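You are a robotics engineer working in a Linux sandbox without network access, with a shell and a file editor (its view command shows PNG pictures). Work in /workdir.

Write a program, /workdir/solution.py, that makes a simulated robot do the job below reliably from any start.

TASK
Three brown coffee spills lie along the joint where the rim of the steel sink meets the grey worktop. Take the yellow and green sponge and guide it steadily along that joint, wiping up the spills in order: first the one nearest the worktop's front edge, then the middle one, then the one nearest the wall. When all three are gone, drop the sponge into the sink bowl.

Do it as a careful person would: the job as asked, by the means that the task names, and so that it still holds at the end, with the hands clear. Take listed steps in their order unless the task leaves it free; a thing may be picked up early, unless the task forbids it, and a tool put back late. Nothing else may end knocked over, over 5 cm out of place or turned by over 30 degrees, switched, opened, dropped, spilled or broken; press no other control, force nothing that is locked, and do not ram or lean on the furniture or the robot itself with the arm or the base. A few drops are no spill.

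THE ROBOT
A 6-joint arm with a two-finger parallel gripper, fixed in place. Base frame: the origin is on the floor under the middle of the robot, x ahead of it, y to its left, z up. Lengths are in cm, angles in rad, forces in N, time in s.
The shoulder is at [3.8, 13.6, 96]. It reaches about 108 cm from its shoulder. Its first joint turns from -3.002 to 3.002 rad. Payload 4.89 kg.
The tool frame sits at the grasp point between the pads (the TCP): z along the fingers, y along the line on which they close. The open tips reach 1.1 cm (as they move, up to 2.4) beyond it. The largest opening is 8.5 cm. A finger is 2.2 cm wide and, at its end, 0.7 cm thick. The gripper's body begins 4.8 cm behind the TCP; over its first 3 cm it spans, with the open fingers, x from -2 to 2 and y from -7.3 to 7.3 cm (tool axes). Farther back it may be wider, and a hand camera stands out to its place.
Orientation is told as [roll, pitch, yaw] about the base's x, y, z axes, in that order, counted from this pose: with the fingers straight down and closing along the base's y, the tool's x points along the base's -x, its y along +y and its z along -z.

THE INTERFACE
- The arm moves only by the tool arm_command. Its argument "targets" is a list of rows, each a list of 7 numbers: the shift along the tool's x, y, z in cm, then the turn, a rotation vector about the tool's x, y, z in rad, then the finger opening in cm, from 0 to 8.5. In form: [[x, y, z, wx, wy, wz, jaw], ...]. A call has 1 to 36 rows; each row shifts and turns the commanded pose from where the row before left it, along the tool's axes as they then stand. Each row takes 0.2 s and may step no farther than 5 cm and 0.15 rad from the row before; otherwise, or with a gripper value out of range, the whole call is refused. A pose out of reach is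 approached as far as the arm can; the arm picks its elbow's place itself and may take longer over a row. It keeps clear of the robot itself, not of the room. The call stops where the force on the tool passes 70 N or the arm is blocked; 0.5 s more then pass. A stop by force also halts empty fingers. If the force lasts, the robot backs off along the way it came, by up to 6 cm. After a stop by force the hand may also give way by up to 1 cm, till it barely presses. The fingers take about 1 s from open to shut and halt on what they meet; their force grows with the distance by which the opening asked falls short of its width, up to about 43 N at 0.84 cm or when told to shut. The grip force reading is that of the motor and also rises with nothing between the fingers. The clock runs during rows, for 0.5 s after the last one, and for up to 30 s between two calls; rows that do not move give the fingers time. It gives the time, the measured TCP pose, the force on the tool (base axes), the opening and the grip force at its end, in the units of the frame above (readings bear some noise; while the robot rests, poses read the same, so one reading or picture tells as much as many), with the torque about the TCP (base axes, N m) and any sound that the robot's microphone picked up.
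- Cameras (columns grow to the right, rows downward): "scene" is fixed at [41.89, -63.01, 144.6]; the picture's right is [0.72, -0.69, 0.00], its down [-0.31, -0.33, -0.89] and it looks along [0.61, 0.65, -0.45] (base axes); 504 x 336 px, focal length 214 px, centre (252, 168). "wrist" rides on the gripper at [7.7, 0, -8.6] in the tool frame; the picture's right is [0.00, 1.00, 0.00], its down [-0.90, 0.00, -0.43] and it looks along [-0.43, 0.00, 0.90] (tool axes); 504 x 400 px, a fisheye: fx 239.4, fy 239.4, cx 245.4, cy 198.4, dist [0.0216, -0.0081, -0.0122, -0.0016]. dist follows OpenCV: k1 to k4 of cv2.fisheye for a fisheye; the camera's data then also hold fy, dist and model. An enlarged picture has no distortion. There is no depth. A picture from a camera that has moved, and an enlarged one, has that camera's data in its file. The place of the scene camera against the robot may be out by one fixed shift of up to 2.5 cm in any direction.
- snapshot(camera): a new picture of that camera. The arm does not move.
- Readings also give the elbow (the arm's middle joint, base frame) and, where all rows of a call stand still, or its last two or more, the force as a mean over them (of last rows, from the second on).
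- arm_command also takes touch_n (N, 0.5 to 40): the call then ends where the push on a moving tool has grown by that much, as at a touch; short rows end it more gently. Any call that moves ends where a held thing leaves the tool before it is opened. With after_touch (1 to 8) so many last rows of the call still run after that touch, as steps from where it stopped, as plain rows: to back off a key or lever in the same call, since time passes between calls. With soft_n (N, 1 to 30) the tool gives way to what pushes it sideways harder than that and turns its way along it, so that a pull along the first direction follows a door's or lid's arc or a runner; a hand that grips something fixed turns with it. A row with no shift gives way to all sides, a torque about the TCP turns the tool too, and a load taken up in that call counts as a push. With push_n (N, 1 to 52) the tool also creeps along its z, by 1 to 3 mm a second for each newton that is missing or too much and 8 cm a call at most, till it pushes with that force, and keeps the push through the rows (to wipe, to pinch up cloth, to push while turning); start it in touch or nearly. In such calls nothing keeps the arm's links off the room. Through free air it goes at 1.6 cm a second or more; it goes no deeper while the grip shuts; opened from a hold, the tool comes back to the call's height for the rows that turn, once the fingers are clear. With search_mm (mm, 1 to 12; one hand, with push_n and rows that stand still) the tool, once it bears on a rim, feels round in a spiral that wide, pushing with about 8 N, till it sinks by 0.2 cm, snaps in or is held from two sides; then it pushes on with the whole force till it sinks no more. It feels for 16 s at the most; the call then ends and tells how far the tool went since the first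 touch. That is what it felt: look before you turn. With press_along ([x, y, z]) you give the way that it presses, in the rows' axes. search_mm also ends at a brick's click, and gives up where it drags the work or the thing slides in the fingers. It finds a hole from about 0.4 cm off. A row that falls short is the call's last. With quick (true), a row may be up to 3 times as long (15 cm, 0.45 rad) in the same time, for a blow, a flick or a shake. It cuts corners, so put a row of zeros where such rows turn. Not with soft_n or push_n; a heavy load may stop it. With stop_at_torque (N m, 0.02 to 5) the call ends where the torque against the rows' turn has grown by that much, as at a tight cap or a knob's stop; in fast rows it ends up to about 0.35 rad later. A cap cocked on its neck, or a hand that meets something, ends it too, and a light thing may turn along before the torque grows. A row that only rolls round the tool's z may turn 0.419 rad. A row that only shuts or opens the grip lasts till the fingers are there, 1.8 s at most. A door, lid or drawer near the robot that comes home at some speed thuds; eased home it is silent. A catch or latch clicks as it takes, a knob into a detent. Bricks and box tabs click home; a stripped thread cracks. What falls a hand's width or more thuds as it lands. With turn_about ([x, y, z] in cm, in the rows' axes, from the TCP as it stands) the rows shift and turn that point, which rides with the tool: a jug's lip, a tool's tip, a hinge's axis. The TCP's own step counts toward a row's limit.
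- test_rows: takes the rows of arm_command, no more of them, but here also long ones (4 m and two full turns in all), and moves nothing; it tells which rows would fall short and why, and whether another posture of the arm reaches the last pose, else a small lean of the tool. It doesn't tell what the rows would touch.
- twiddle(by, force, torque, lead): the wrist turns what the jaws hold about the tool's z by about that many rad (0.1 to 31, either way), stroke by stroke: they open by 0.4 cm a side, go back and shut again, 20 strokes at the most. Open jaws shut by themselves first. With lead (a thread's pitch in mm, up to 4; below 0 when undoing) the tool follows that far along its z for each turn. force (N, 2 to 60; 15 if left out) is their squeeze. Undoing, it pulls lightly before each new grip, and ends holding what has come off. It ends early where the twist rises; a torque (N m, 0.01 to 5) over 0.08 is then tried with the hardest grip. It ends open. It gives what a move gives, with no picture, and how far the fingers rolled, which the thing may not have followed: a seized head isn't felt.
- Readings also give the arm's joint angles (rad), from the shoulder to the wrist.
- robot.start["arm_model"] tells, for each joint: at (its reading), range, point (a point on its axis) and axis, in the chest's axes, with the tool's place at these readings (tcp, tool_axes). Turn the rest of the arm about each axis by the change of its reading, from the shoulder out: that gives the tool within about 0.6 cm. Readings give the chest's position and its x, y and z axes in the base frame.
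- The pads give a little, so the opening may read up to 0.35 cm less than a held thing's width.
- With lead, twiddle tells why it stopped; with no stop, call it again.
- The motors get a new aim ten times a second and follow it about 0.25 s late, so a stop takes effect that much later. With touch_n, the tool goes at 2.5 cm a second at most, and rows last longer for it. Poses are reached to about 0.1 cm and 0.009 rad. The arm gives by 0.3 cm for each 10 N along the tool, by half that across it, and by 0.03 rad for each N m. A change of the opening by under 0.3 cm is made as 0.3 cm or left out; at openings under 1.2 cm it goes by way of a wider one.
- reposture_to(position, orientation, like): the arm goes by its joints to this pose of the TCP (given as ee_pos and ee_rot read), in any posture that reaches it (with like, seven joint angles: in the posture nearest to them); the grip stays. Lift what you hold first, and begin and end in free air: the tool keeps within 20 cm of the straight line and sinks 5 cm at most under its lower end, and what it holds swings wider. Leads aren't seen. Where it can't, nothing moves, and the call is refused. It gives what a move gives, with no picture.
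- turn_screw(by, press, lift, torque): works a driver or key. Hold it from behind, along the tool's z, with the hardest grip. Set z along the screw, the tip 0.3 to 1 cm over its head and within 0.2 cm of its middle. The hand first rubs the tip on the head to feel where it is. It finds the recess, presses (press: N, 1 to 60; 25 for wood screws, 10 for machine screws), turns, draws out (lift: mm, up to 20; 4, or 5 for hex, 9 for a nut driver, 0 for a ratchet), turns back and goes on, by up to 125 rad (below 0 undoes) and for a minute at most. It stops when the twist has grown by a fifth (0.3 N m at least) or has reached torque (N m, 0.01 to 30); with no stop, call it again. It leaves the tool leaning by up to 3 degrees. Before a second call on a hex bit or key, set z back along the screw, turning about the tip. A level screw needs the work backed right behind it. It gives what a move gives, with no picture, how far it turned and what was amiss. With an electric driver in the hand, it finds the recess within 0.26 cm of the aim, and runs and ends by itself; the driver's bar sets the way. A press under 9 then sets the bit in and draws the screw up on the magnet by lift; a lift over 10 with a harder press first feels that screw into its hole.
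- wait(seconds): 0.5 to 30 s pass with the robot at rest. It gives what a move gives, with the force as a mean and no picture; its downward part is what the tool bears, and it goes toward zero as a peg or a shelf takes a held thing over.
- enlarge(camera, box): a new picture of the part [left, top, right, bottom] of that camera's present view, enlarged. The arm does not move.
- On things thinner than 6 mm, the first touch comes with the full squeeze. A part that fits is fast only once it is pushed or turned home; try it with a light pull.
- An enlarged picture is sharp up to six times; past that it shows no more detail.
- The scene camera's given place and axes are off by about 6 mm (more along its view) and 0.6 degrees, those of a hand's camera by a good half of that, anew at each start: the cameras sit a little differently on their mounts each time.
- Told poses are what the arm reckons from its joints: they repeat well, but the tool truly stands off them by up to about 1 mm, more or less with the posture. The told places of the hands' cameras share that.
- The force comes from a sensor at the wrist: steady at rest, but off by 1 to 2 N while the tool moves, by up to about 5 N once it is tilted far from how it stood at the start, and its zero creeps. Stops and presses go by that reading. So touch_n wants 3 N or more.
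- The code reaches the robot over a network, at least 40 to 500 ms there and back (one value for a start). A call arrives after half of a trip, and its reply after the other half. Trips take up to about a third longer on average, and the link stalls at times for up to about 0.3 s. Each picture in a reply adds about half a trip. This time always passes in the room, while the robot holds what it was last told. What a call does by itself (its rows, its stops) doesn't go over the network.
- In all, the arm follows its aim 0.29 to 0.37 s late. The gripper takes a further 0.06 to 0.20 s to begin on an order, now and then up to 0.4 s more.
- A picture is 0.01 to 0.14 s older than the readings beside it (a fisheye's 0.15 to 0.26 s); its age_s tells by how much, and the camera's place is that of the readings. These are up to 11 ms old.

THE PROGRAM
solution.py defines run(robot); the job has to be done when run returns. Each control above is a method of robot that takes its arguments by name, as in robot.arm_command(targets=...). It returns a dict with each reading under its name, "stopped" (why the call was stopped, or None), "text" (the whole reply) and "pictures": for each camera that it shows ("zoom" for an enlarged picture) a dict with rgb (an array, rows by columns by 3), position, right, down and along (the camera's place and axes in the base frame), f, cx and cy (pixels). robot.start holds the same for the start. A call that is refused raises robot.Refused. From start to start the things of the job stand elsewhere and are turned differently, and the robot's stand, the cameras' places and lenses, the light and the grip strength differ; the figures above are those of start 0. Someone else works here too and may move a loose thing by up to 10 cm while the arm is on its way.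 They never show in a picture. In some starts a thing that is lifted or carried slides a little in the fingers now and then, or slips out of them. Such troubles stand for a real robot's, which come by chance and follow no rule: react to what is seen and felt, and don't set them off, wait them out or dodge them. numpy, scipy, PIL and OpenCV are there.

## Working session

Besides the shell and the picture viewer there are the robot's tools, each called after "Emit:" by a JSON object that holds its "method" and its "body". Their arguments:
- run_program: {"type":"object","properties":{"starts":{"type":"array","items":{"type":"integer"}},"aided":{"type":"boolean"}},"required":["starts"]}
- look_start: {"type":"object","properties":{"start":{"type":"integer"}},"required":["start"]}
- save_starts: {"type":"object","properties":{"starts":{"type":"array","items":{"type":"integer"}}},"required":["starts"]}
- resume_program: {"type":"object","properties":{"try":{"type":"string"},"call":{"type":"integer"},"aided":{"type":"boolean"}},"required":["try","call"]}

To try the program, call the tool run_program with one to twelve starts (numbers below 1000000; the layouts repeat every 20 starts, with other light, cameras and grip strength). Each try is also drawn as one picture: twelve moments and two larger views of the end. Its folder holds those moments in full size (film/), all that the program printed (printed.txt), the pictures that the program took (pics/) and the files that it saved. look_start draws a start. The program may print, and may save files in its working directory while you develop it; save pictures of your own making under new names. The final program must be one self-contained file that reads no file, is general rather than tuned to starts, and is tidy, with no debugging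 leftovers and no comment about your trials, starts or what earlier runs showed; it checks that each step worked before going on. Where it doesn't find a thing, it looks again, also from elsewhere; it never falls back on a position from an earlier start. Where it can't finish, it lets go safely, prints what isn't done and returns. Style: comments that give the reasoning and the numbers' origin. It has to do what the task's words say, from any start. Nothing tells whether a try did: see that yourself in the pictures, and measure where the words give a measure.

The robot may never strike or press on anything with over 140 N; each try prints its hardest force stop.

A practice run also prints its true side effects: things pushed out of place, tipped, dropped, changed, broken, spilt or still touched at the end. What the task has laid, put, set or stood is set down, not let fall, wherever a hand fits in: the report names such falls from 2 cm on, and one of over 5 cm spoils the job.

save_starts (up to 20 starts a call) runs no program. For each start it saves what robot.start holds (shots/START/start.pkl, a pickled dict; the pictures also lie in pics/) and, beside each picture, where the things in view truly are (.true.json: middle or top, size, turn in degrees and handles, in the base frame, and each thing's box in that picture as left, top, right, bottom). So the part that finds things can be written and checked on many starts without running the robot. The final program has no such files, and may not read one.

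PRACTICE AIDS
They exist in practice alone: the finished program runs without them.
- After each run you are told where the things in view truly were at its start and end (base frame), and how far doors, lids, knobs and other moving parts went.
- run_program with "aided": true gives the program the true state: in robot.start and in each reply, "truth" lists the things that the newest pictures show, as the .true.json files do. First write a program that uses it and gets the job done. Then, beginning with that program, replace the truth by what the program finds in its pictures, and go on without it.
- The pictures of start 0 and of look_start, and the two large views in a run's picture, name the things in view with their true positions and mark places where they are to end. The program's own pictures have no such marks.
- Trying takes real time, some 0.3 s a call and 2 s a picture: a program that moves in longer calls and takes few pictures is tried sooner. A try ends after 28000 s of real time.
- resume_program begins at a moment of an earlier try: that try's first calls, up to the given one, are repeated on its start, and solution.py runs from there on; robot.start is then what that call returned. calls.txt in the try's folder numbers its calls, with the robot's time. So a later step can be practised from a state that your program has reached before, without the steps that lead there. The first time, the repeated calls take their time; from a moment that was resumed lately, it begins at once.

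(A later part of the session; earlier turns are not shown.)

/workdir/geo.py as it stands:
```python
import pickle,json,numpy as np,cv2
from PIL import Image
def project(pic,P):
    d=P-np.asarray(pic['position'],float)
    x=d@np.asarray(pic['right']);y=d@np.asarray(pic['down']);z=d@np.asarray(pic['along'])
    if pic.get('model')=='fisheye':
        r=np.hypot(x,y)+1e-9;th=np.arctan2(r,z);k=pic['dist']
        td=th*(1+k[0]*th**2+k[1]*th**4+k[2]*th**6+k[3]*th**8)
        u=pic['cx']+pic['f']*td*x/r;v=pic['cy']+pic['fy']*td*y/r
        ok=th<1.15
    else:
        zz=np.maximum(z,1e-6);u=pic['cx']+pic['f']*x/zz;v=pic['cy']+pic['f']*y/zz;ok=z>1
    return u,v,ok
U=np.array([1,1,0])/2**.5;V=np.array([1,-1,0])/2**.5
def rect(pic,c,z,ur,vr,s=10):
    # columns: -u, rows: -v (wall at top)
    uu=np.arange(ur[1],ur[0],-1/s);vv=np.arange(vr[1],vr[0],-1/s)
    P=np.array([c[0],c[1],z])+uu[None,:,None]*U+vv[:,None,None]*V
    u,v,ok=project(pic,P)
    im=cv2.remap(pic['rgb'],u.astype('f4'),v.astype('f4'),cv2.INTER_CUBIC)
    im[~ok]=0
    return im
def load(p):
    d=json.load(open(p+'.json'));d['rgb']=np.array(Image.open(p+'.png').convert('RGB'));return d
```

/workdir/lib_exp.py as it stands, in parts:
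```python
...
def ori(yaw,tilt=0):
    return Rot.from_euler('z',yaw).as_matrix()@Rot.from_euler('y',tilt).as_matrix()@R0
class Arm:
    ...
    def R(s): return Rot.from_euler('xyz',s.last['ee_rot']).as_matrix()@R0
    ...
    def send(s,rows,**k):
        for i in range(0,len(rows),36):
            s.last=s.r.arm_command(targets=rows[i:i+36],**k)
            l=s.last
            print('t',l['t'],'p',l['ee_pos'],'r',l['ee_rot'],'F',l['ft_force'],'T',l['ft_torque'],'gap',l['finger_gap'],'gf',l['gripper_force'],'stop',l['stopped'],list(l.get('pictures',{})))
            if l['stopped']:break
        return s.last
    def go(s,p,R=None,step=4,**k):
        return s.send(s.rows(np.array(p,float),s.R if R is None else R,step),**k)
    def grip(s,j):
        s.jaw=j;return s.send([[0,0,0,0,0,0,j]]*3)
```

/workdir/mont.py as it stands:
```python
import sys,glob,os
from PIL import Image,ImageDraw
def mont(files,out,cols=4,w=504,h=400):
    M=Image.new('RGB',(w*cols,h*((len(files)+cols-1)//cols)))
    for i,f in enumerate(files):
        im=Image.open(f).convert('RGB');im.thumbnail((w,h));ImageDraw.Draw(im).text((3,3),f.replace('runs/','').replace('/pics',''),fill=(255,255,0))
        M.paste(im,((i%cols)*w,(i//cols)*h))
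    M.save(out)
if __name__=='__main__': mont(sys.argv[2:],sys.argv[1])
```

```bash
cd /workdir; for s in 1 5 7; do grep -n "^t " runs/003_start$s/printed.txt | sed -n 6,17p | cut -c1-150; echo; done; ls runs/003_start1/pics/*.png | xargs -n1 basename | tr '\n' ' '
python mont.py pics/a.png $(for s in 1 5 7; do ls runs/003_start$s/pics/*.png | sed -n '8,11p'; done)
cat > r2.py <<'E'
from geo import *
import glob
rows=[]
for s in [1,5,7]:
    t=json.load(open(f'shots/{s}/pics/000_scene.true.json'))
    c=[x for x in t['things'] if x['name']=='sink bowl'][0]['centre']
    f=[x[:-4] for x in sorted(glob.glob(f'runs/003_start{s}/pics/*wrist.png'))]
    ims=[rect(load(p),c,91,(-38,-24),(-26,13),15) for p in f[1:5]+f[-4:]]
    rows.append(np.hstack(ims))
Image.fromarray(np.clip(np.vstack(rows)*1.5,0,255).astype('u1')).save('pics/r2.png')
E
python r2.py
```

```text
10:t 13.8 p [52.0, -12.61, 103.94] r [0.003, -0.004, -0.738] F [0.5, -0.2, -0.1] T [0.05, 0.07, 0.0] gap 8.53 gf 0.1 stop None []
11:t 18.7 p [52.0, -12.83, 94.25] r [0.002, 0.0, -0.73] F [0.1, -0.1, 0.8] T [0.01, 0.01, 0.0] gap 8.53 gf 0.0 stop None []
12:t 20.9 p [52.03, -12.84, 94.44] r [0.004, 0.0, -0.73] F [0.2, -0.2, 3.4] T [0.05, 0.07, 0.01] gap 5.0 gf 5.5 stop None []
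13:t 22.4 p [52.01, -12.82, 97.84] r [0.002, 0.0, -0.73] F [0.3, -0.2, -1.3] T [0.02, 0.04, 0.0] gap 4.96 gf 4.4 stop None []
14:t 26.0 p [53.74, -2.08, 97.93] r [0.002, -0.005, -2.353] F [0.1, -0.1, 0.4] T [0.03, -0.01, 0.02] gap 4.96 gf 4.4 stop None []
15:t 29.2 p [53.78, -2.12, 94.57] r [0.003, -0.004, -2.353] F [-0.2, -0.3, 1.9] T [0.06, -0.01, -0.01] gap 4.89 gf 5.6 stop stopped in row 12: the for
16:t 31.9 p [53.76, -2.09, 94.22] r [0.003, -0.004, -2.353] F [0.6, -0.2, 5.9] T [0.06, 0.1, 0.0] gap 4.91 gf 6.3 stop None []
18:t 36.4 p [60.02, -8.28, 93.94] r [-0.004, -0.004, -2.351] F [-4.3, 2.8, 6.7] T [0.09, 0.07, 0.02] gap 4.91 gf 6.9 stop None []
20:t 40.9 p [66.33, -14.65, 93.81] r [-0.004, -0.004, -2.351] F [-4.7, 3.8, 8.5] T [0.08, 0.08, 0.0] gap 4.96 gf 7.2 stop None []
22:t 45.6 p [72.79, -21.01, 93.86] r [-0.002, -0.004, -2.351] F [-4.3, 2.7, 7.4] T [0.15, 0.15, 0.02] gap 4.91 gf 7.3 stop None []
24:t 50.2 p [79.12, -27.33, 93.81] r [-0.004, -0.004, -2.351] F [-4.4, 3.3, 8.4] T [0.17, 0.18, 0.02] gap 4.96 gf 7.5 stop None []
26:t 52.1 p [79.25, -27.47, 99.49] r [-0.002, -0.004, -2.351] F [0.3, 0.1, -0.7] T [-0.02, 0.03, 0.0] gap 4.89 gf 5.0 stop None []

10:t 11.8 p [52.47, -20.76, 103.88] r [-0.007, -0.005, -1.014] F [0.7, -0.1, -0.1] T [0.02, 0.1, 0.0] gap 8.51 gf 0.1 stop None []
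11:t 16.5 p [52.59, -20.82, 94.3] r [0.004, -0.003, -1.014] F [-0.2, 0.2, 0.4] T [-0.02, -0.02, 0.01] gap 8.51 gf 0.1 stop None []
12:t 19.2 p [52.61, -20.87, 94.44] r [0.002, 0.002, -1.014] F [-0.1, -0.1, 3.6] T [0.05, 0.06, -0.01] gap 4.96 gf 6.1 stop None []
13:t 20.5 p [52.44, -20.8, 97.87] r [0.002, 0.002, -1.014] F [0.1, 0.2, -0.6] T [-0.02, 0.01, -0.02] gap 4.93 gf 3.9 stop None []
14:t 22.3 p [53.52, -9.28, 97.94] r [0.003, -0.002, -1.576] F [-0.1, -0.4, -0.2] T [0.07, -0.02, 0.01] gap 4.93 gf 4.6 stop None []
15:t 25.1 p [53.53, -9.29, 94.76] r [0.003, 0.0, -1.576] F [0.0, 0.2, 1.0] T [-0.02, 0.01, -0.01] gap 4.93 gf 5.4 stop stopped in row 11: the force on
16:t 27.7 p [53.6, -9.33, 94.25] r [0.005, 0.0, -1.576] F [0.0, 0.0, 6.3] T [0.04, 0.1, -0.01] gap 5.01 gf 5.9 stop None []
18:t 31.8 p [59.89, -15.57, 93.97] r [0.0, 0.002, -1.576] F [-3.5, 3.5, 6.9] T [0.03, 0.1, -0.02] gap 5.01 gf 6.6 stop None []
20:t 35.9 p [66.27, -21.82, 93.9] r [0.0, 0.002, -1.576] F [-3.8, 3.5, 7.4] T [0.04, 0.1, -0.04] gap 5.01 gf 6.7 stop None []
22:t 40.0 p [72.79, -28.24, 93.88] r [0.002, 0.002, -1.576] F [-3.5, 3.6, 7.5] T [0.05, 0.14, -0.04] gap 5.01 gf 6.8 stop None []
24:t 44.2 p [79.18, -34.58, 93.89] r [0.002, 0.0, -1.576] F [-3.8, 4.2, 7.1] T [-0.04, 0.07, -0.04] gap 5.01 gf 6.3 stop None []
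26:t 45.7 p [79.29, -34.62, 99.44] r [0.004, 0.0, -1.576] F [0.0, 0.1, -1.1] T [-0.02, 0.01, -0.01] gap 4.93 gf 4.8 stop None []

10:t 14.4 p [44.74, -19.91, 103.79] r [0.007, -0.002, -1.518] F [-0.1, -0.2, 0.1] T [0.04, -0.02, -0.01] gap 8.51 gf 0.0 stop None []
11:t 19.2 p [44.59, -20.07, 94.34] r [0.004, -0.004, -1.518] F [0.2, 0.3, 0.4] T [-0.04, 0.04, 0.01] gap 8.51 gf 0.1 stop None []
12:t 21.4 p [44.62, -20.07, 94.48] r [0.0, 0.002, -1.519] F [-0.3, 0.1, 3.7] T [0.01, -0.01, 0.0] gap 4.96 gf 5.9 stop None []
13:t 22.8 p [44.58, -20.15, 97.8] r [0.0, 0.002, -1.519] F [-0.5, 0.4, -0.6] T [-0.05, -0.08, -0.02] gap 5.41 gf 3.9 stop None []
14:t 24.5 p [46.53, -9.07, 98.01] r [-0.005, -0.003, -1.22] F [-0.2, 0.4, 0.1] T [-0.05, -0.04, -0.01] gap 4.93 gf 4.6 stop None []
15:t 27.6 p [46.68, -9.16, 94.72] r [-0.003, 0.0, -1.22] F [0.0, 0.6, 1.1] T [-0.05, 0.02, -0.01] gap 4.96 gf 5.1 stop stopped in row 11: the force on
16:t 30.2 p [46.73, -9.2, 94.25] r [-0.003, -0.002, -1.22] F [-0.4, 0.6, 5.7] T [-0.01, 0.03, 0.0] gap 4.99 gf 6.3 stop None []
18:t 34.7 p [52.85, -15.37, 93.95] r [-0.005, 0.004, -1.219] F [-3.5, 4.2, 7.0] T [-0.08, 0.03, 0.0] gap 4.99 gf 6.5 stop None []
20:t 39.3 p [59.18, -21.68, 93.88] r [-0.005, 0.002, -1.219] F [-3.3, 4.1, 7.7] T [0.02, 0.12, -0.02] gap 4.99 gf 6.9 stop None []
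22:t 43.8 p [65.46, -27.97, 93.88] r [-0.005, 0.002, -1.221] F [-3.9, 4.4, 8.0] T [-0.05, 0.03, -0.03] gap 4.99 gf 6.4 stop None []
24:t 48.4 p [71.82, -34.33, 93.89] r [-0.005, 0.002, -1.219] F [-3.6, 4.2, 7.9] T [-0.02, 0.06, -0.03] gap 4.99 gf 6.7 stop None []
26:t 50.3 p [71.9, -34.37, 99.52] r [-0.004, -0.002, -1.22] F [0.0, 0.5, -0.5] T [-0.07, 0.0, -0.03] gap 4.96 gf 4.3 stop None []

000_scene.png 000_wrist.png 003_wrist.png 006_wrist.png 008_wrist.png 010_wrist.png 022_wrist.png 024_wrist.png 027_wrist.png 029_wrist.png 032_wrist.png 038_wrist.png 039_zoom.png 041_wrist.png 042_zoom.png 045_wrist.png 046_zoom.png 055_wrist.png 057_wrist.png 060_wrist.png 062_wrist.png 
```

View /workdir/pics/a.png

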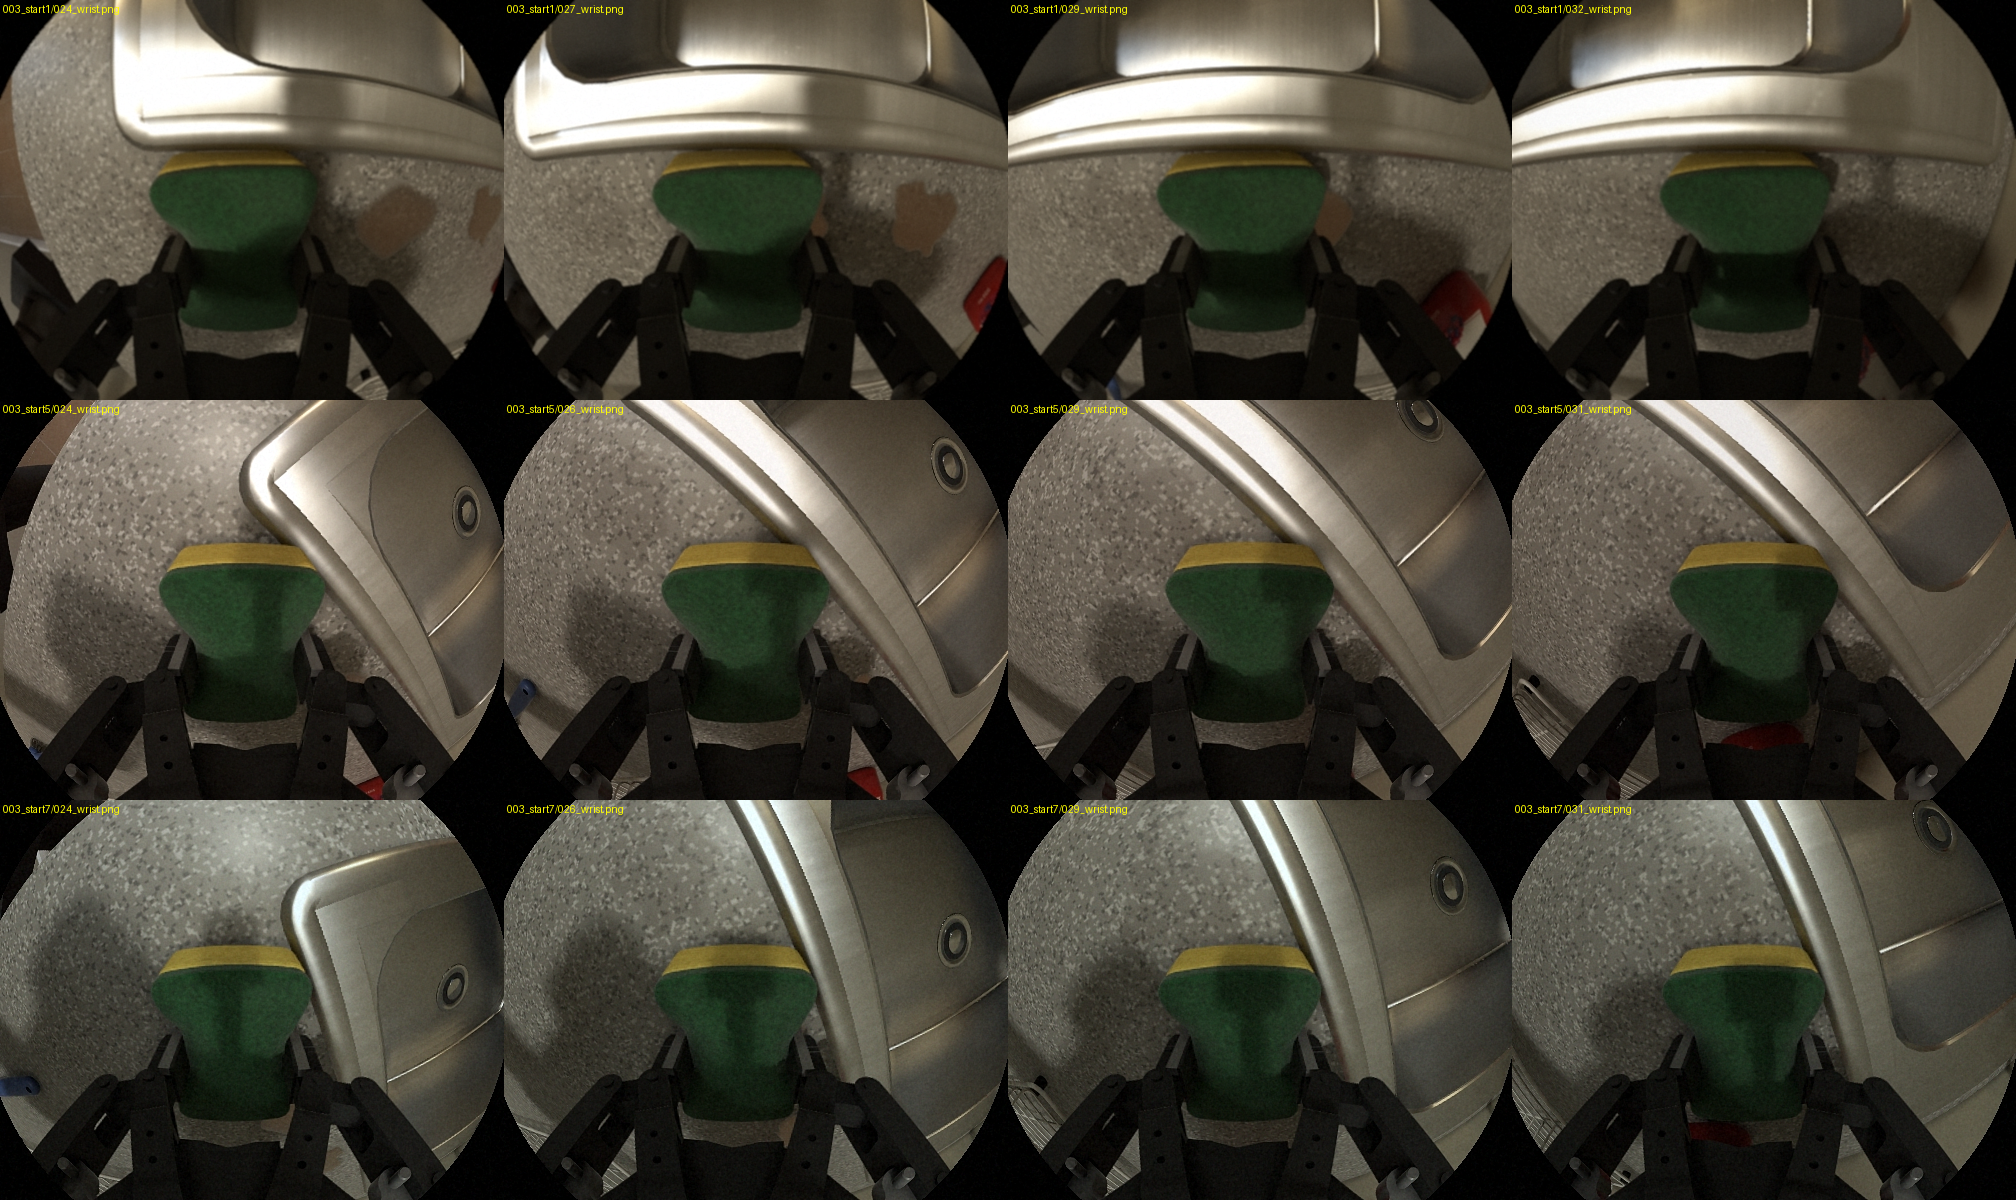

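View /workdir/pics/r2.png

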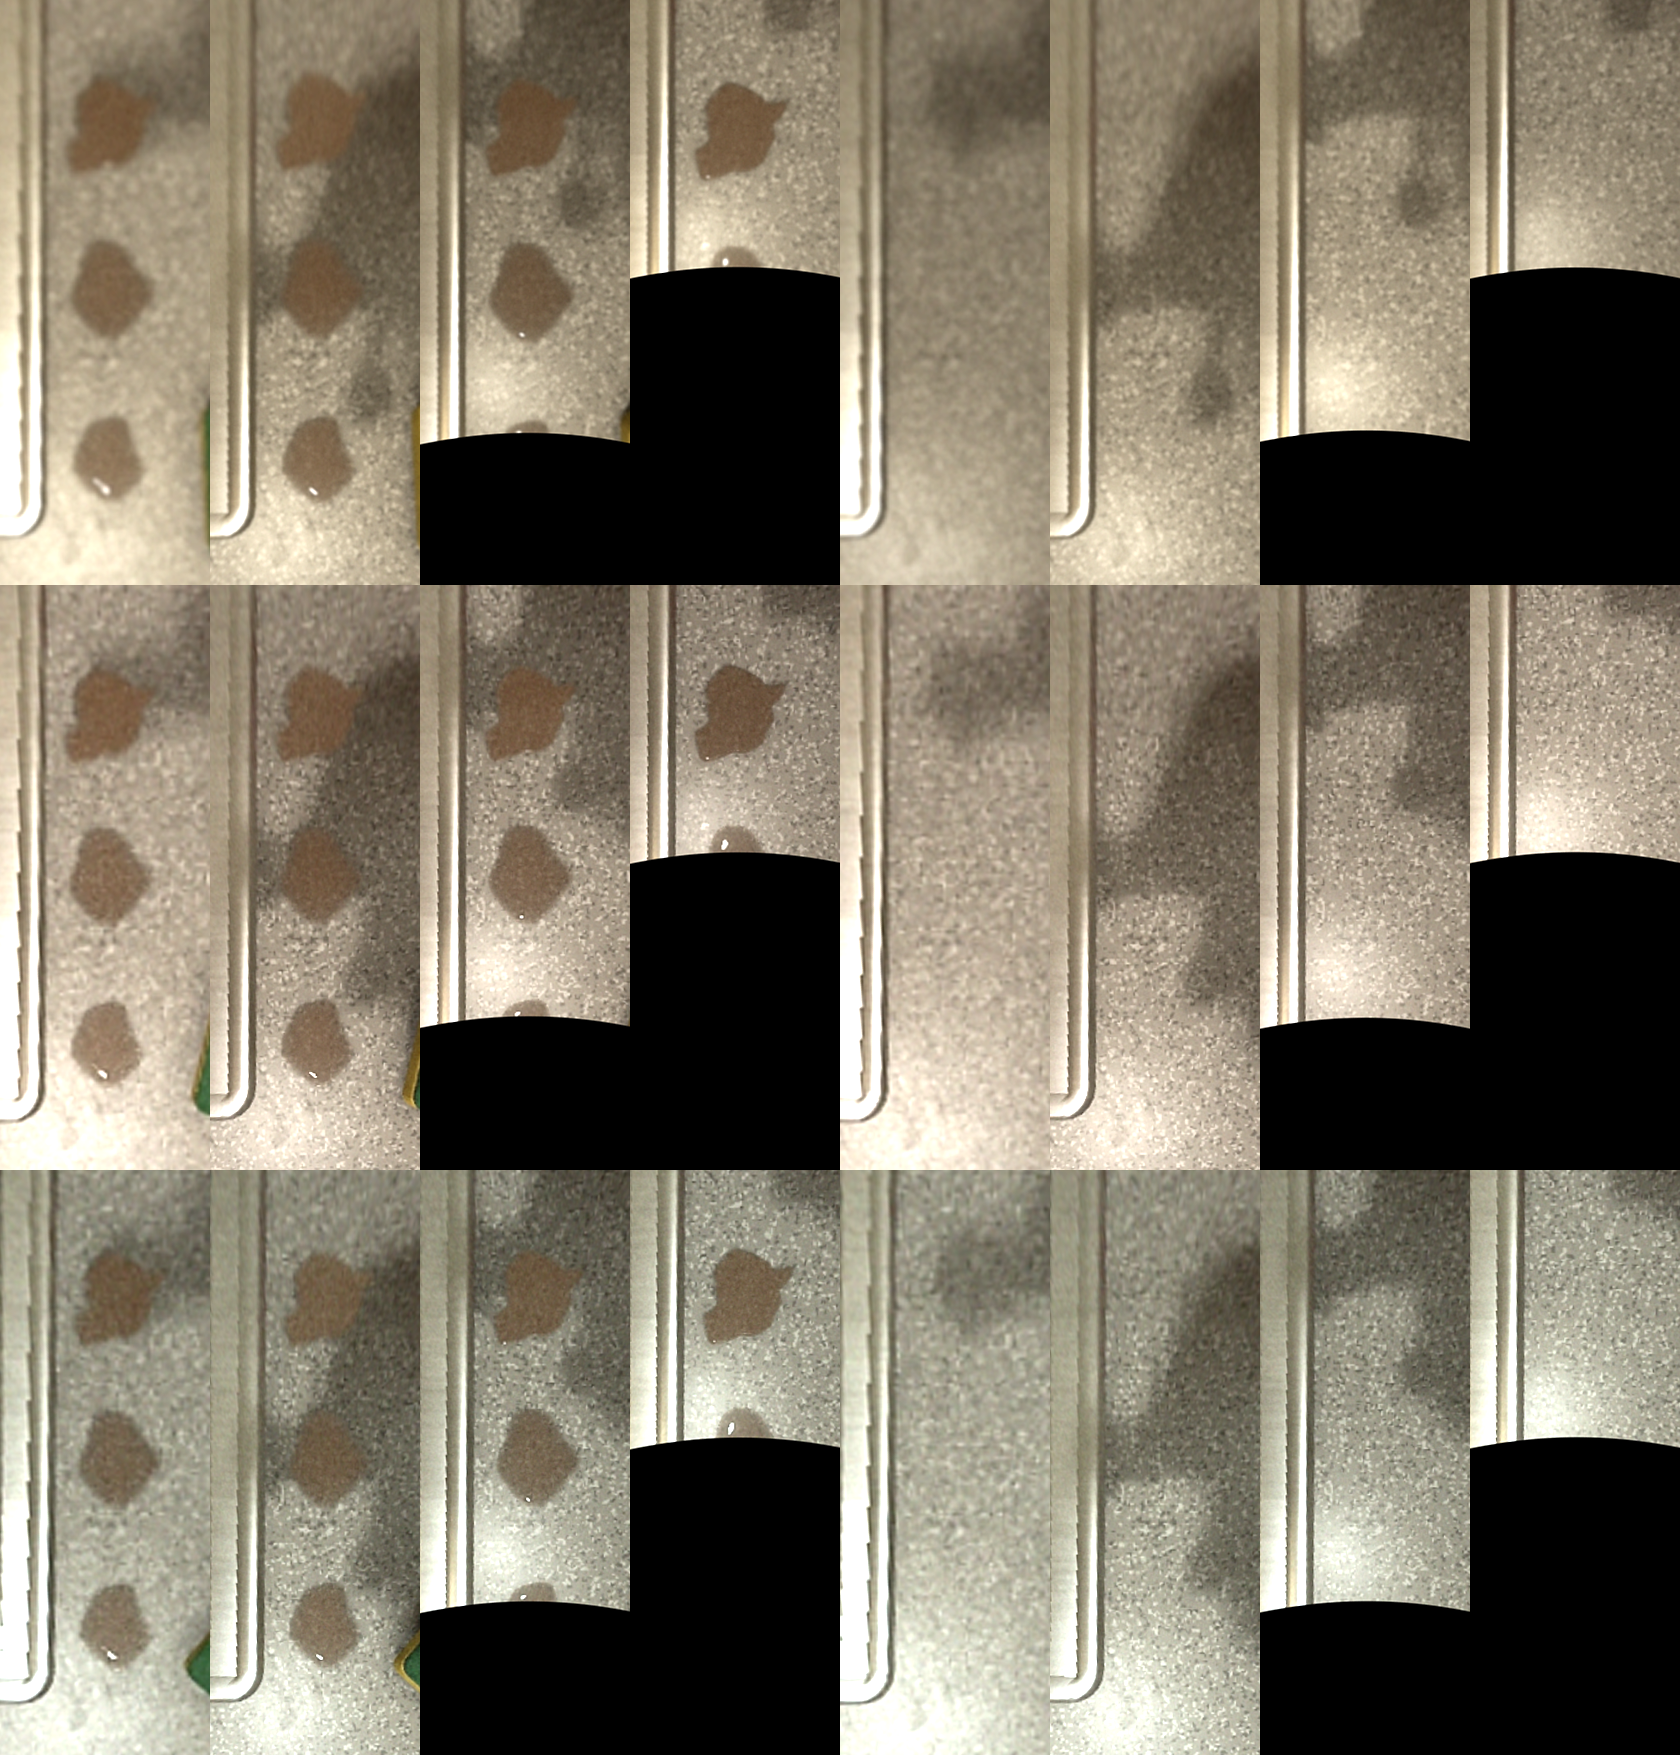

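```bash
cd /workdir; sed -e "s/            print('t'/            LOG('t'/" lib_exp.py > lib2.py; cat >> lib2.py <<'E'
_f=open('log.txt','w')
def LOG(*a): print(*a,file=_f,flush=True)
def th(l,n):
    return [x for x in l['truth'] if x['name']==n][0]
E
cat lib2.py > solution.py; cat >> solution.py <<'E'
def run(robot):
    a=Arm(robot)
    c=np.array(th(robot.start,'sink bowl')['centre']);c[2]=91
    W=lambda u,v,z:c+u*U+v*V+z*Z
    def snap():
        r=robot.snapshot(camera='wrist');LOG('   ',[x for x in r['truth'] if x['name']=='sponge']);return r
    s=np.array(th(robot.start,'sponge')['centre']);LOG('C',c.tolist(),s.tolist())
    az=np.arctan2(s[1],s[0]);out=np.array([np.cos(az),np.sin(az),0]);side=np.cross(Z,out)
    a.go([*a.p[:2],max(120,a.p[2])])
    p=s+5*out;p[2]=120
    a.go(p-5*side,ori(az));snap()
    a.go(p+5*side,ori(az));snap()
    a.go(W(-28,-6,29),ori(-np.pi/4));r=snap()
    sp=th(r,'sponge')
    k=np.array(sp['corners']);e=[k[1]-k[0],k[2]-k[1]];e.sort(key=lambda a:-np.hypot(*a[:2]))
    yaw=np.arctan2(e[0][1],e[0][0]);m=np.radians(-75);yaw=(yaw-m+np.pi/2)%np.pi-np.pi/2+m
    s=np.array(sp['centre'])
    a.go([*s[:2],103],ori(yaw));snap()
    a.go([*s[:2],94],ori(yaw),step=2,touch_n=5);snap()
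    a.go([*s[:2],91],step=.15,touch_n=3)
    a.go([*s[:2],94.3],step=2)
    a.grip(4.8);snap()
    a.go([*s[:2],101],step=2)
    wy=-3*np.pi/4
    a.go(W(-38,-12,10),ori((yaw+wy)/2))
    a.go(W(-38,-7,10),ori(wy));snap()
    u0=-31.7
    a.go(W(u0,-24,7),ori(wy))
    a.go(W(u0,-24,2),step=.4,touch_n=3)
    F={64:3,69:8,74:5}[int(c@V+.1)]
    LOG('F',F)
    a.send([[0,0,0,0,0,0,a.jaw]]*10,push_n=F)
    snap()
    for v in (-9.3,2,10):
        d=W(u0,v,0)-a.p;d[2]=0;n=int(np.linalg.norm(d)/.6);d=a.R.T@d/n
        a.send([[d[0],d[1],0,0,0,0,a.jaw]]*n,push_n=F)
        snap()
    a.go(a.p+7*Z)
    a.go(W(-38,-7,10),ori(wy));snap()
    a.go(W(-10,-7,10),ori(-np.pi/2));snap()
    a.go(W(-10,-7,-8),step=2,touch_n=6)
    a.grip(8.5);snap()
    a.go(W(-10,-7,12));snap()
E
```

```text
(no output)
```

Emit:
{"method": "run_program", "body": {"starts": [20,21,22,23,24,25,26,27,28,29], "aided": true}}

```text
start 20: the program ran to its end; ended at 70 s after 39 calls; force stops 0; side effects: none; picture: runs/004_start20/film.png
truly, at the start (base frame, cm): sponge middle [50.1, -15.3, 92.6]; sink bowl middle [93.8, 2.6, 75.2], turned -135.0 degrees
truly, at the end (base frame, cm): sponge middle [83.5, 0.9, 75.6]; sink bowl middle [93.8, 2.6, 75.2], turned -135.0 degrees; tap spout middle [104.8, -8.4, 118.2], turned to 0.0 degrees (shut 0.0, open 60.0); tap lever middle [106.0, -18.1, 98.2], turned to 0.0 degrees (shut 0.0, open 40.0); washing-up liquid middle [79.3, -39.2, 102.2], turned -147.0 degrees; plug middle [123.3, 0.0, 92.6], turned -135.0 degrees
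truly, parts that move: tap spout turns from 0 (shut) to 60 (open) degrees: 0 at the start, 0 to 0 on the way, 0 at the end; tap lever turns from 0 (shut) to 40 (open) degrees: 0 at the start, 0 to 0 on the way, 0 at the end

start 21: the program ran to its end; ended at 65 s after 39 calls; force stops 0; side effects: none; picture: runs/004_start21/film.png
truly, at the start (base frame, cm): sponge middle [52.0, -12.8, 92.6]; sink bowl middle [93.8, 2.6, 75.2], turned -135.0 degrees; washing-up liquid middle [79.3, -39.2, 102.2], turned -147.0 degrees
truly, at the end (base frame, cm): sponge middle [81.3, 1.1, 75.6]; sink bowl middle [93.8, 2.6, 75.2], turned -135.0 degrees; tap spout middle [104.8, -8.4, 118.2], turned to 0.0 degrees (shut 0.0, open 60.0); washing-up liquid middle [79.3, -39.2, 102.2], turned -147.0 degrees; plug middle [123.3, 0.0, 92.6], turned -135.0 degrees
truly, parts that move: tap spout turns from 0 (shut) to 60 (open) degrees: 0 at the start, 0 to 0 on the way, 0 at the end; tap lever turns from 0 (shut) to 40 (open) degrees: 0 at the start, 0 to 0 on the way, 0 at the end; right sink unit sink cupboard door turns from 0 (shut) to 94 (open) degrees: 0 at the start, 0 to 0 on the way, 0 at the end

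start 22: the program ran to its end; ended at 64 s after 39 calls; force stops 0; side effects: none; picture: runs/004_start22/film.png
truly, at the start (base frame, cm): sponge middle [54.3, -25.7, 92.6]; sink bowl middle [97.3, -8.0, 75.2], turned -135.0 degrees; dish brush middle [36.2, -39.9, 93.0], turned -147.0 degrees; dish rack middle [51.7, -66.8, 97.3], turned -147.0 degrees
truly, at the end (base frame, cm): sponge middle [85.5, -10.2, 75.6]; sink bowl middle [97.3, -8.0, 75.2], turned -135.0 degrees; tap spout middle [108.3, -19.0, 118.2], turned to 0.0 degrees (shut 0.0, open 60.0); tap lever middle [109.6, -28.7, 98.2], turned to 0.0 degrees (shut 0.0, open 40.0); washing-up liquid middle [82.8, -49.8, 102.2], turned -147.0 degrees; plug middle [126.8, -10.6, 92.6], turned -135.0 degrees
truly, parts that move: tap spout turns from 0 (shut) to 60 (open) degrees: 0 at the start, 0 to 0 on the way, 0 at the end; tap lever turns from 0 (shut) to 40 (open) degrees: 0 at the start, 0 to 0 on the way, 0 at the end

start 23: the program ran to its end; ended at 67 s after 39 calls; force stops 0; side effects: none; picture: runs/004_start23/film.png
truly, at the start (base frame, cm): sponge middle [57.4, -20.6, 92.6]; sink bowl middle [100.8, -4.4, 75.2], turned -135.0 degrees
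truly, at the end (base frame, cm): sponge middle [88.6, -6.5, 75.6]; sink bowl middle [100.8, -4.4, 75.2], turned -135.0 degrees; tap spout middle [111.8, -15.4, 118.2], turned to 0.0 degrees (shut 0.0, open 60.0); tap lever middle [113.1, -25.1, 98.2], turned to 0.0 degrees (shut 0.0, open 40.0); washing-up liquid middle [86.4, -46.3, 102.2], turned -147.0 degrees; plug middle [130.3, -7.1, 92.6], turned -135.0 degrees
truly, parts that move: tap spout turns from 0 (shut) to 60 (open) degrees: 0 at the start, 0 to 0 on the way, 0 at the end; tap lever turns from 0 (shut) to 40 (open) degrees: 0 at the start, 0 to 0 on the way, 0 at the end

start 24: the program ran to its end; ended at 77 s after 39 calls; force stops 0; side effects: none; picture: runs/004_start24/film.png
truly, at the start (base frame, cm): sponge middle [57.1, -21.4, 92.6]; sink bowl middle [100.8, -4.5, 75.2], turned -135.0 degrees; dish brush middle [39.7, -36.4, 93.0], turned -147.0 degrees
truly, at the end (base frame, cm): sponge middle [88.9, -6.8, 75.6]; sink bowl middle [100.8, -4.5, 75.2], turned -135.0 degrees; tap spout middle [111.8, -15.5, 118.2], turned to 0.0 degrees (shut 0.0, open 60.0); washing-up liquid middle [86.4, -46.3, 102.2], turned -147.0 degrees; plug middle [130.3, -7.1, 92.6], turned -135.0 degrees
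truly, parts that move: tap spout turns from 0 (shut) to 60 (open) degrees: 0 at the start, 0 to 0 on the way, 0 at the end; tap lever turns from 0 (shut) to 40 (open) degrees: 0 at the start, 0 to 0 on the way, 0 at the end; right sink unit sink cupboard door turns from 0 (shut) to 94 (open) degrees: 0 at the start, 0 to 0 on the way, 0 at the end

start 25: the program ran to its end; ended at 69 s after 39 calls; force stops 0; side effects: none; picture: runs/004_start25/film.png
truly, at the start (base frame, cm): sponge middle [52.5, -20.8, 92.6]; sink bowl middle [93.8, -4.4, 75.2], turned -135.0 degrees; dish brush middle [32.6, -36.4, 93.0], turned -147.0 degrees; dish rack middle [48.2, -63.3, 97.3], turned -147.0 degrees; washing-up liquid middle [79.3, -46.3, 102.2], turned -147.0 degrees
truly, at the end (base frame, cm): sponge middle [80.5, -6.3, 75.6]; sink bowl middle [93.8, -4.4, 75.2], turned -135.0 degrees; tap spout middle [104.8, -15.4, 118.2], turned to 0.0 degrees (shut 0.0, open 60.0); washing-up liquid middle [79.3, -46.3, 102.2], turned -147.0 degrees; plug middle [123.3, -7.1, 92.6], turned -135.0 degrees
truly, parts that move: tap spout turns from 0 (shut) to 60 (open) degrees: 0 at the start, 0 to 0 on the way, 0 at the end; tap lever turns from 0 (shut) to 40 (open) degrees: 0 at the start, 0 to 0 on the way, 0 at the end; right sink unit sink cupboard door turns from 0 (shut) to 94 (open) degrees: 0 at the start, 0 to 0 on the way, 0 at the end

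start 26: the program ran to its end; ended at 62 s after 39 calls; force stops 0; side effects: none; picture: runs/004_start26/film.png
truly, at the start (base frame, cm): sponge middle [51.8, -20.8, 92.6]; sink bowl middle [93.8, -4.4, 75.2], turned -135.0 degrees; dish brush middle [32.6, -36.4, 93.0], turned -147.0 degrees; washing-up liquid middle [79.3, -46.3, 102.2], turned -147.0 degrees
truly, at the end (base frame, cm): sponge middle [80.4, -6.4, 75.6]; sink bowl middle [93.8, -4.4, 75.2], turned -135.0 degrees; tap spout middle [104.8, -15.4, 118.2], turned to 0.0 degrees (shut 0.0, open 60.0); tap lever middle [106.1, -25.2, 98.2], turned to 0.0 degrees (shut 0.0, open 40.0); washing-up liquid middle [79.3, -46.3, 102.2], turned -147.0 degrees; plug middle [123.3, -7.1, 92.6], turned -135.0 degrees
truly, parts that move: tap spout turns from 0 (shut) to 60 (open) degrees: 0 at the start, 0 to 0 on the way, 0 at the end; tap lever turns from 0 (shut) to 40 (open) degrees: 0 at the start, 0 to 0 on the way, 0 at the end

start 27: the program ran to its end; ended at 68 s after 39 calls; force stops 0; side effects: none; picture: runs/004_start27/film.png
truly, at the start (base frame, cm): sponge middle [44.6, -20.2, 92.6]; sink bowl middle [86.7, -4.5, 75.2], turned -135.0 degrees; tap spout middle [97.7, -15.5, 118.2], turned to 0.0 degrees (shut 0.0, open 60.0)
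truly, at the end (base frame, cm): sponge middle [74.4, -7.2, 75.6]; sink bowl middle [86.7, -4.5, 75.2], turned -135.0 degrees; tap spout middle [97.7, -15.5, 118.2], turned to 0.0 degrees (shut 0.0, open 60.0); tap lever middle [99.0, -25.2, 98.2], turned to 0.0 degrees (shut 0.0, open 40.0); washing-up liquid middle [72.2, -46.3, 102.2], turned -147.0 degrees; plug middle [116.2, -7.1, 92.6], turned -135.0 degrees
truly, parts that move: tap spout turns from 0 (shut) to 60 (open) degrees: 0 at the start, 0 to 0 on the way, 0 at the end; tap lever turns from 0 (shut) to 40 (open) degrees: 0 at the start, 0 to 0 on the way, 0 at the end

start 28: the program ran to its end; ended at 81 s after 39 calls; force stops 0; side effects: none; picture: runs/004_start28/film.png
truly, at the start (base frame, cm): sponge middle [55.2, -19.7, 92.6]; sink bowl middle [97.3, -0.9, 75.2], turned -135.0 degrees; dish brush middle [36.2, -32.9, 93.0], turned -147.0 degrees; dish rack middle [51.7, -59.7, 97.3], turned -147.0 degrees; washing-up liquid middle [82.8, -42.7, 102.2], turned -147.0 degrees
truly, at the end (base frame, cm): sponge middle [85.2, -3.5, 75.6]; sink bowl middle [97.3, -0.9, 75.2], turned -135.0 degrees; tap spout middle [108.3, -11.9, 118.2], turned to 0.0 degrees (shut 0.0, open 60.0); washing-up liquid middle [82.8, -42.7, 102.2], turned -147.0 degrees; plug middle [126.8, -3.5, 92.6], turned -135.0 degrees
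truly, parts that move: tap spout turns from 0 (shut) to 60 (open) degrees: 0 at the start, 0 to 0 on the way, 0 at the end; tap lever turns from 0 (shut) to 40 (open) degrees: 0 at the start, 0 to 0 on the way, 0 at the end

start 29: the program ran to its end; ended at 70 s after 39 calls; force stops 0; side effects: none; picture: runs/004_start29/film.png
truly, at the start (base frame, cm): sponge middle [49.1, -19.6, 92.6]; sink bowl middle [90.2, -0.9, 75.2], turned -135.0 degrees; dish brush middle [29.1, -32.9, 93.0], turned -147.0 degrees; dish rack middle [44.6, -59.7, 97.3], turned -147.0 degrees
truly, at the end (base frame, cm): sponge middle [78.3, -3.2, 75.6]; sink bowl middle [90.2, -0.9, 75.2], turned -135.0 degrees; tap spout middle [101.2, -11.9, 118.2], turned to 0.0 degrees (shut 0.0, open 60.0); tap lever middle [102.5, -21.7, 98.2], turned to 0.0 degrees (shut 0.0, open 40.0); washing-up liquid middle [75.7, -42.8, 102.2], turned -147.0 degrees; plug middle [119.7, -3.6, 92.6], turned -135.0 degrees
truly, parts that move: tap spout turns from 0 (shut) to 60 (open) degrees: 0 at the start, 0 to 0 on the way, 0 at the end; tap lever turns from 0 (shut) to 40 (open) degrees: 0 at the start, 0 to 0 on the way, 0 at the end; right sink unit sink cupboard door turns from 0 (shut) to 94 (open) degrees: 0 at the start, 0 to 0 on the way, 0 at the end
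```

```bash
cd /workdir; ls runs/004_start20; cat > r3.py <<'E'
from geo import *
import glob,re
rows=[]
for s in range(20,30):
    L=open(glob.glob(f'runs/004_start{s}/**/log.txt',recursive=True)[0]).read().split('\n')
    c=eval(re.findall(r'\[.*?\]',L[0])[0])
    T=[l for l in L if l.startswith('t ')]
    print(s,[l for l in L if l.startswith('F')],'touch',re.findall(r' p (\[.*?\]).*F (\[.*?\])',T[6]),[(re.search(r' p \[.*?, .*?, (.*?)\]',t).group(1),re.search(r'gap (\S+) gf (\S+)',t).groups()) for t in (T[8],T[11],T[13],T[15],T[17])])
    f=[x[:-4] for x in sorted(glob.glob(f'runs/004_start{s}/pics/*wrist.png'))]
    rows.append(np.vstack([rect(load(p),c,91,(-38,-24),(-26,13),13) for p in (f[7],f[9],f[12])]))
Image.fromarray(np.clip(np.hstack(rows)*1.5,0,255).astype('u1')).save('pics/r2.png')
E
python r3.py; python mont.py pics/a.png $(ls runs/004_start23/pics/*wrist.png)
```

```text
calls.txt
film
film.png
log.txt
pics
printed.txt
solution.py
20 ['F 3'] touch [('[50.13, -15.4, 92.09]', '[0.4, 0.0, 0.9]')] [('94.49', ('4.95', '6.3')), ('101.04', ('4.92', '4.4')), ('94.69', ('4.95', '5.0')), ('94.5', ('4.95', '5.4')), ('94.54', ('4.95', '5.7'))]
21 ['F 3'] touch [('[52.02, -12.83, 92.09]', '[0.3, 0.0, 1.2]')] [('94.42', ('4.88', '6.1')), ('100.97', ('4.84', '4.7')), ('94.71', ('4.88', '5.6')), ('94.48', ('4.88', '5.4')), ('94.48', ('4.88', '6.4'))]
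22 ['F 5'] touch [('[54.31, -25.64, 92.07]', '[0.5, 0.0, 0.7]')] [('94.46', ('4.92', '5.6')), ('101.01', ('4.96', '4.6')), ('94.7', ('4.96', '4.9')), ('94.3', ('5.0', '6.0')), ('94.28', ('5.0', '6.4'))]
23 ['F 5'] touch [('[57.41, -20.64, 92.02]', '[-0.5, -0.8, 0.2]')] [('94.46', ('5.01', '5.6')), ('100.97', ('4.93', '4.7')), ('94.69', ('4.96', '4.6')), ('94.2', ('5.01', '5.8')), ('94.21', ('5.01', '6.1'))]
24 ['F 5'] touch [('[57.09, -21.42, 92.01]', '[0.6, 0.1, 0.8]')] [('94.46', ('5.01', '5.7')), ('101.03', ('4.96', '4.2')), ('94.63', ('5.01', '5.0')), ('94.25', ('5.01', '6.0')), ('94.22', ('5.01', '6.3'))]
25 ['F 8'] touch [('[52.48, -20.85, 92.09]', '[0.3, 0.7, 0.6]')] [('94.46', ('5.04', '5.8')), ('101.05', ('4.99', '4.1')), ('94.65', ('4.99', '4.7')), ('93.82', ('4.99', '6.9')), ('93.84', ('4.99', '7.0'))]
26 ['F 8'] touch [('[51.83, -20.84, 92.11]', '[0.3, -0.1, 0.6]')] [('94.43', ('5.08', '5.9')), ('100.96', ('5.0', '4.0')), ('94.8', ('5.03', '4.6')), ('93.78', ('5.12', '6.7')), ('93.81', ('5.12', '6.6'))]
27 ['F 3'] touch [('[44.62, -20.24, 92.1]', '[0.1, 0.3, 1.1]')] [('94.42', ('4.97', '6.3')), ('101.04', ('4.92', '4.4')), ('94.63', ('4.97', '5.2')), ('94.55', ('4.97', '4.7')), ('94.45', ('4.97', '5.5'))]
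28 ['F 8'] touch [('[55.14, -19.73, 92.07]', '[0.3, 0.1, 1.1]')] [('94.43', ('5.01', '6.0')), ('101.0', ('4.97', '4.7')), ('94.74', ('4.97', '5.3')), ('93.97', ('5.01', '6.3')), ('93.91', ('5.01', '6.5'))]
29 ['F 3'] touch [('[49.08, -19.64, 92.17]', '[0.3, -0.3, 0.5]')] [('94.41', ('4.99', '6.0')), ('101.02', ('4.97', '4.8')), ('94.73', ('4.97', '5.0')), ('94.42', ('4.99', '5.4')), ('94.44', ('4.99', '5.6'))]
```

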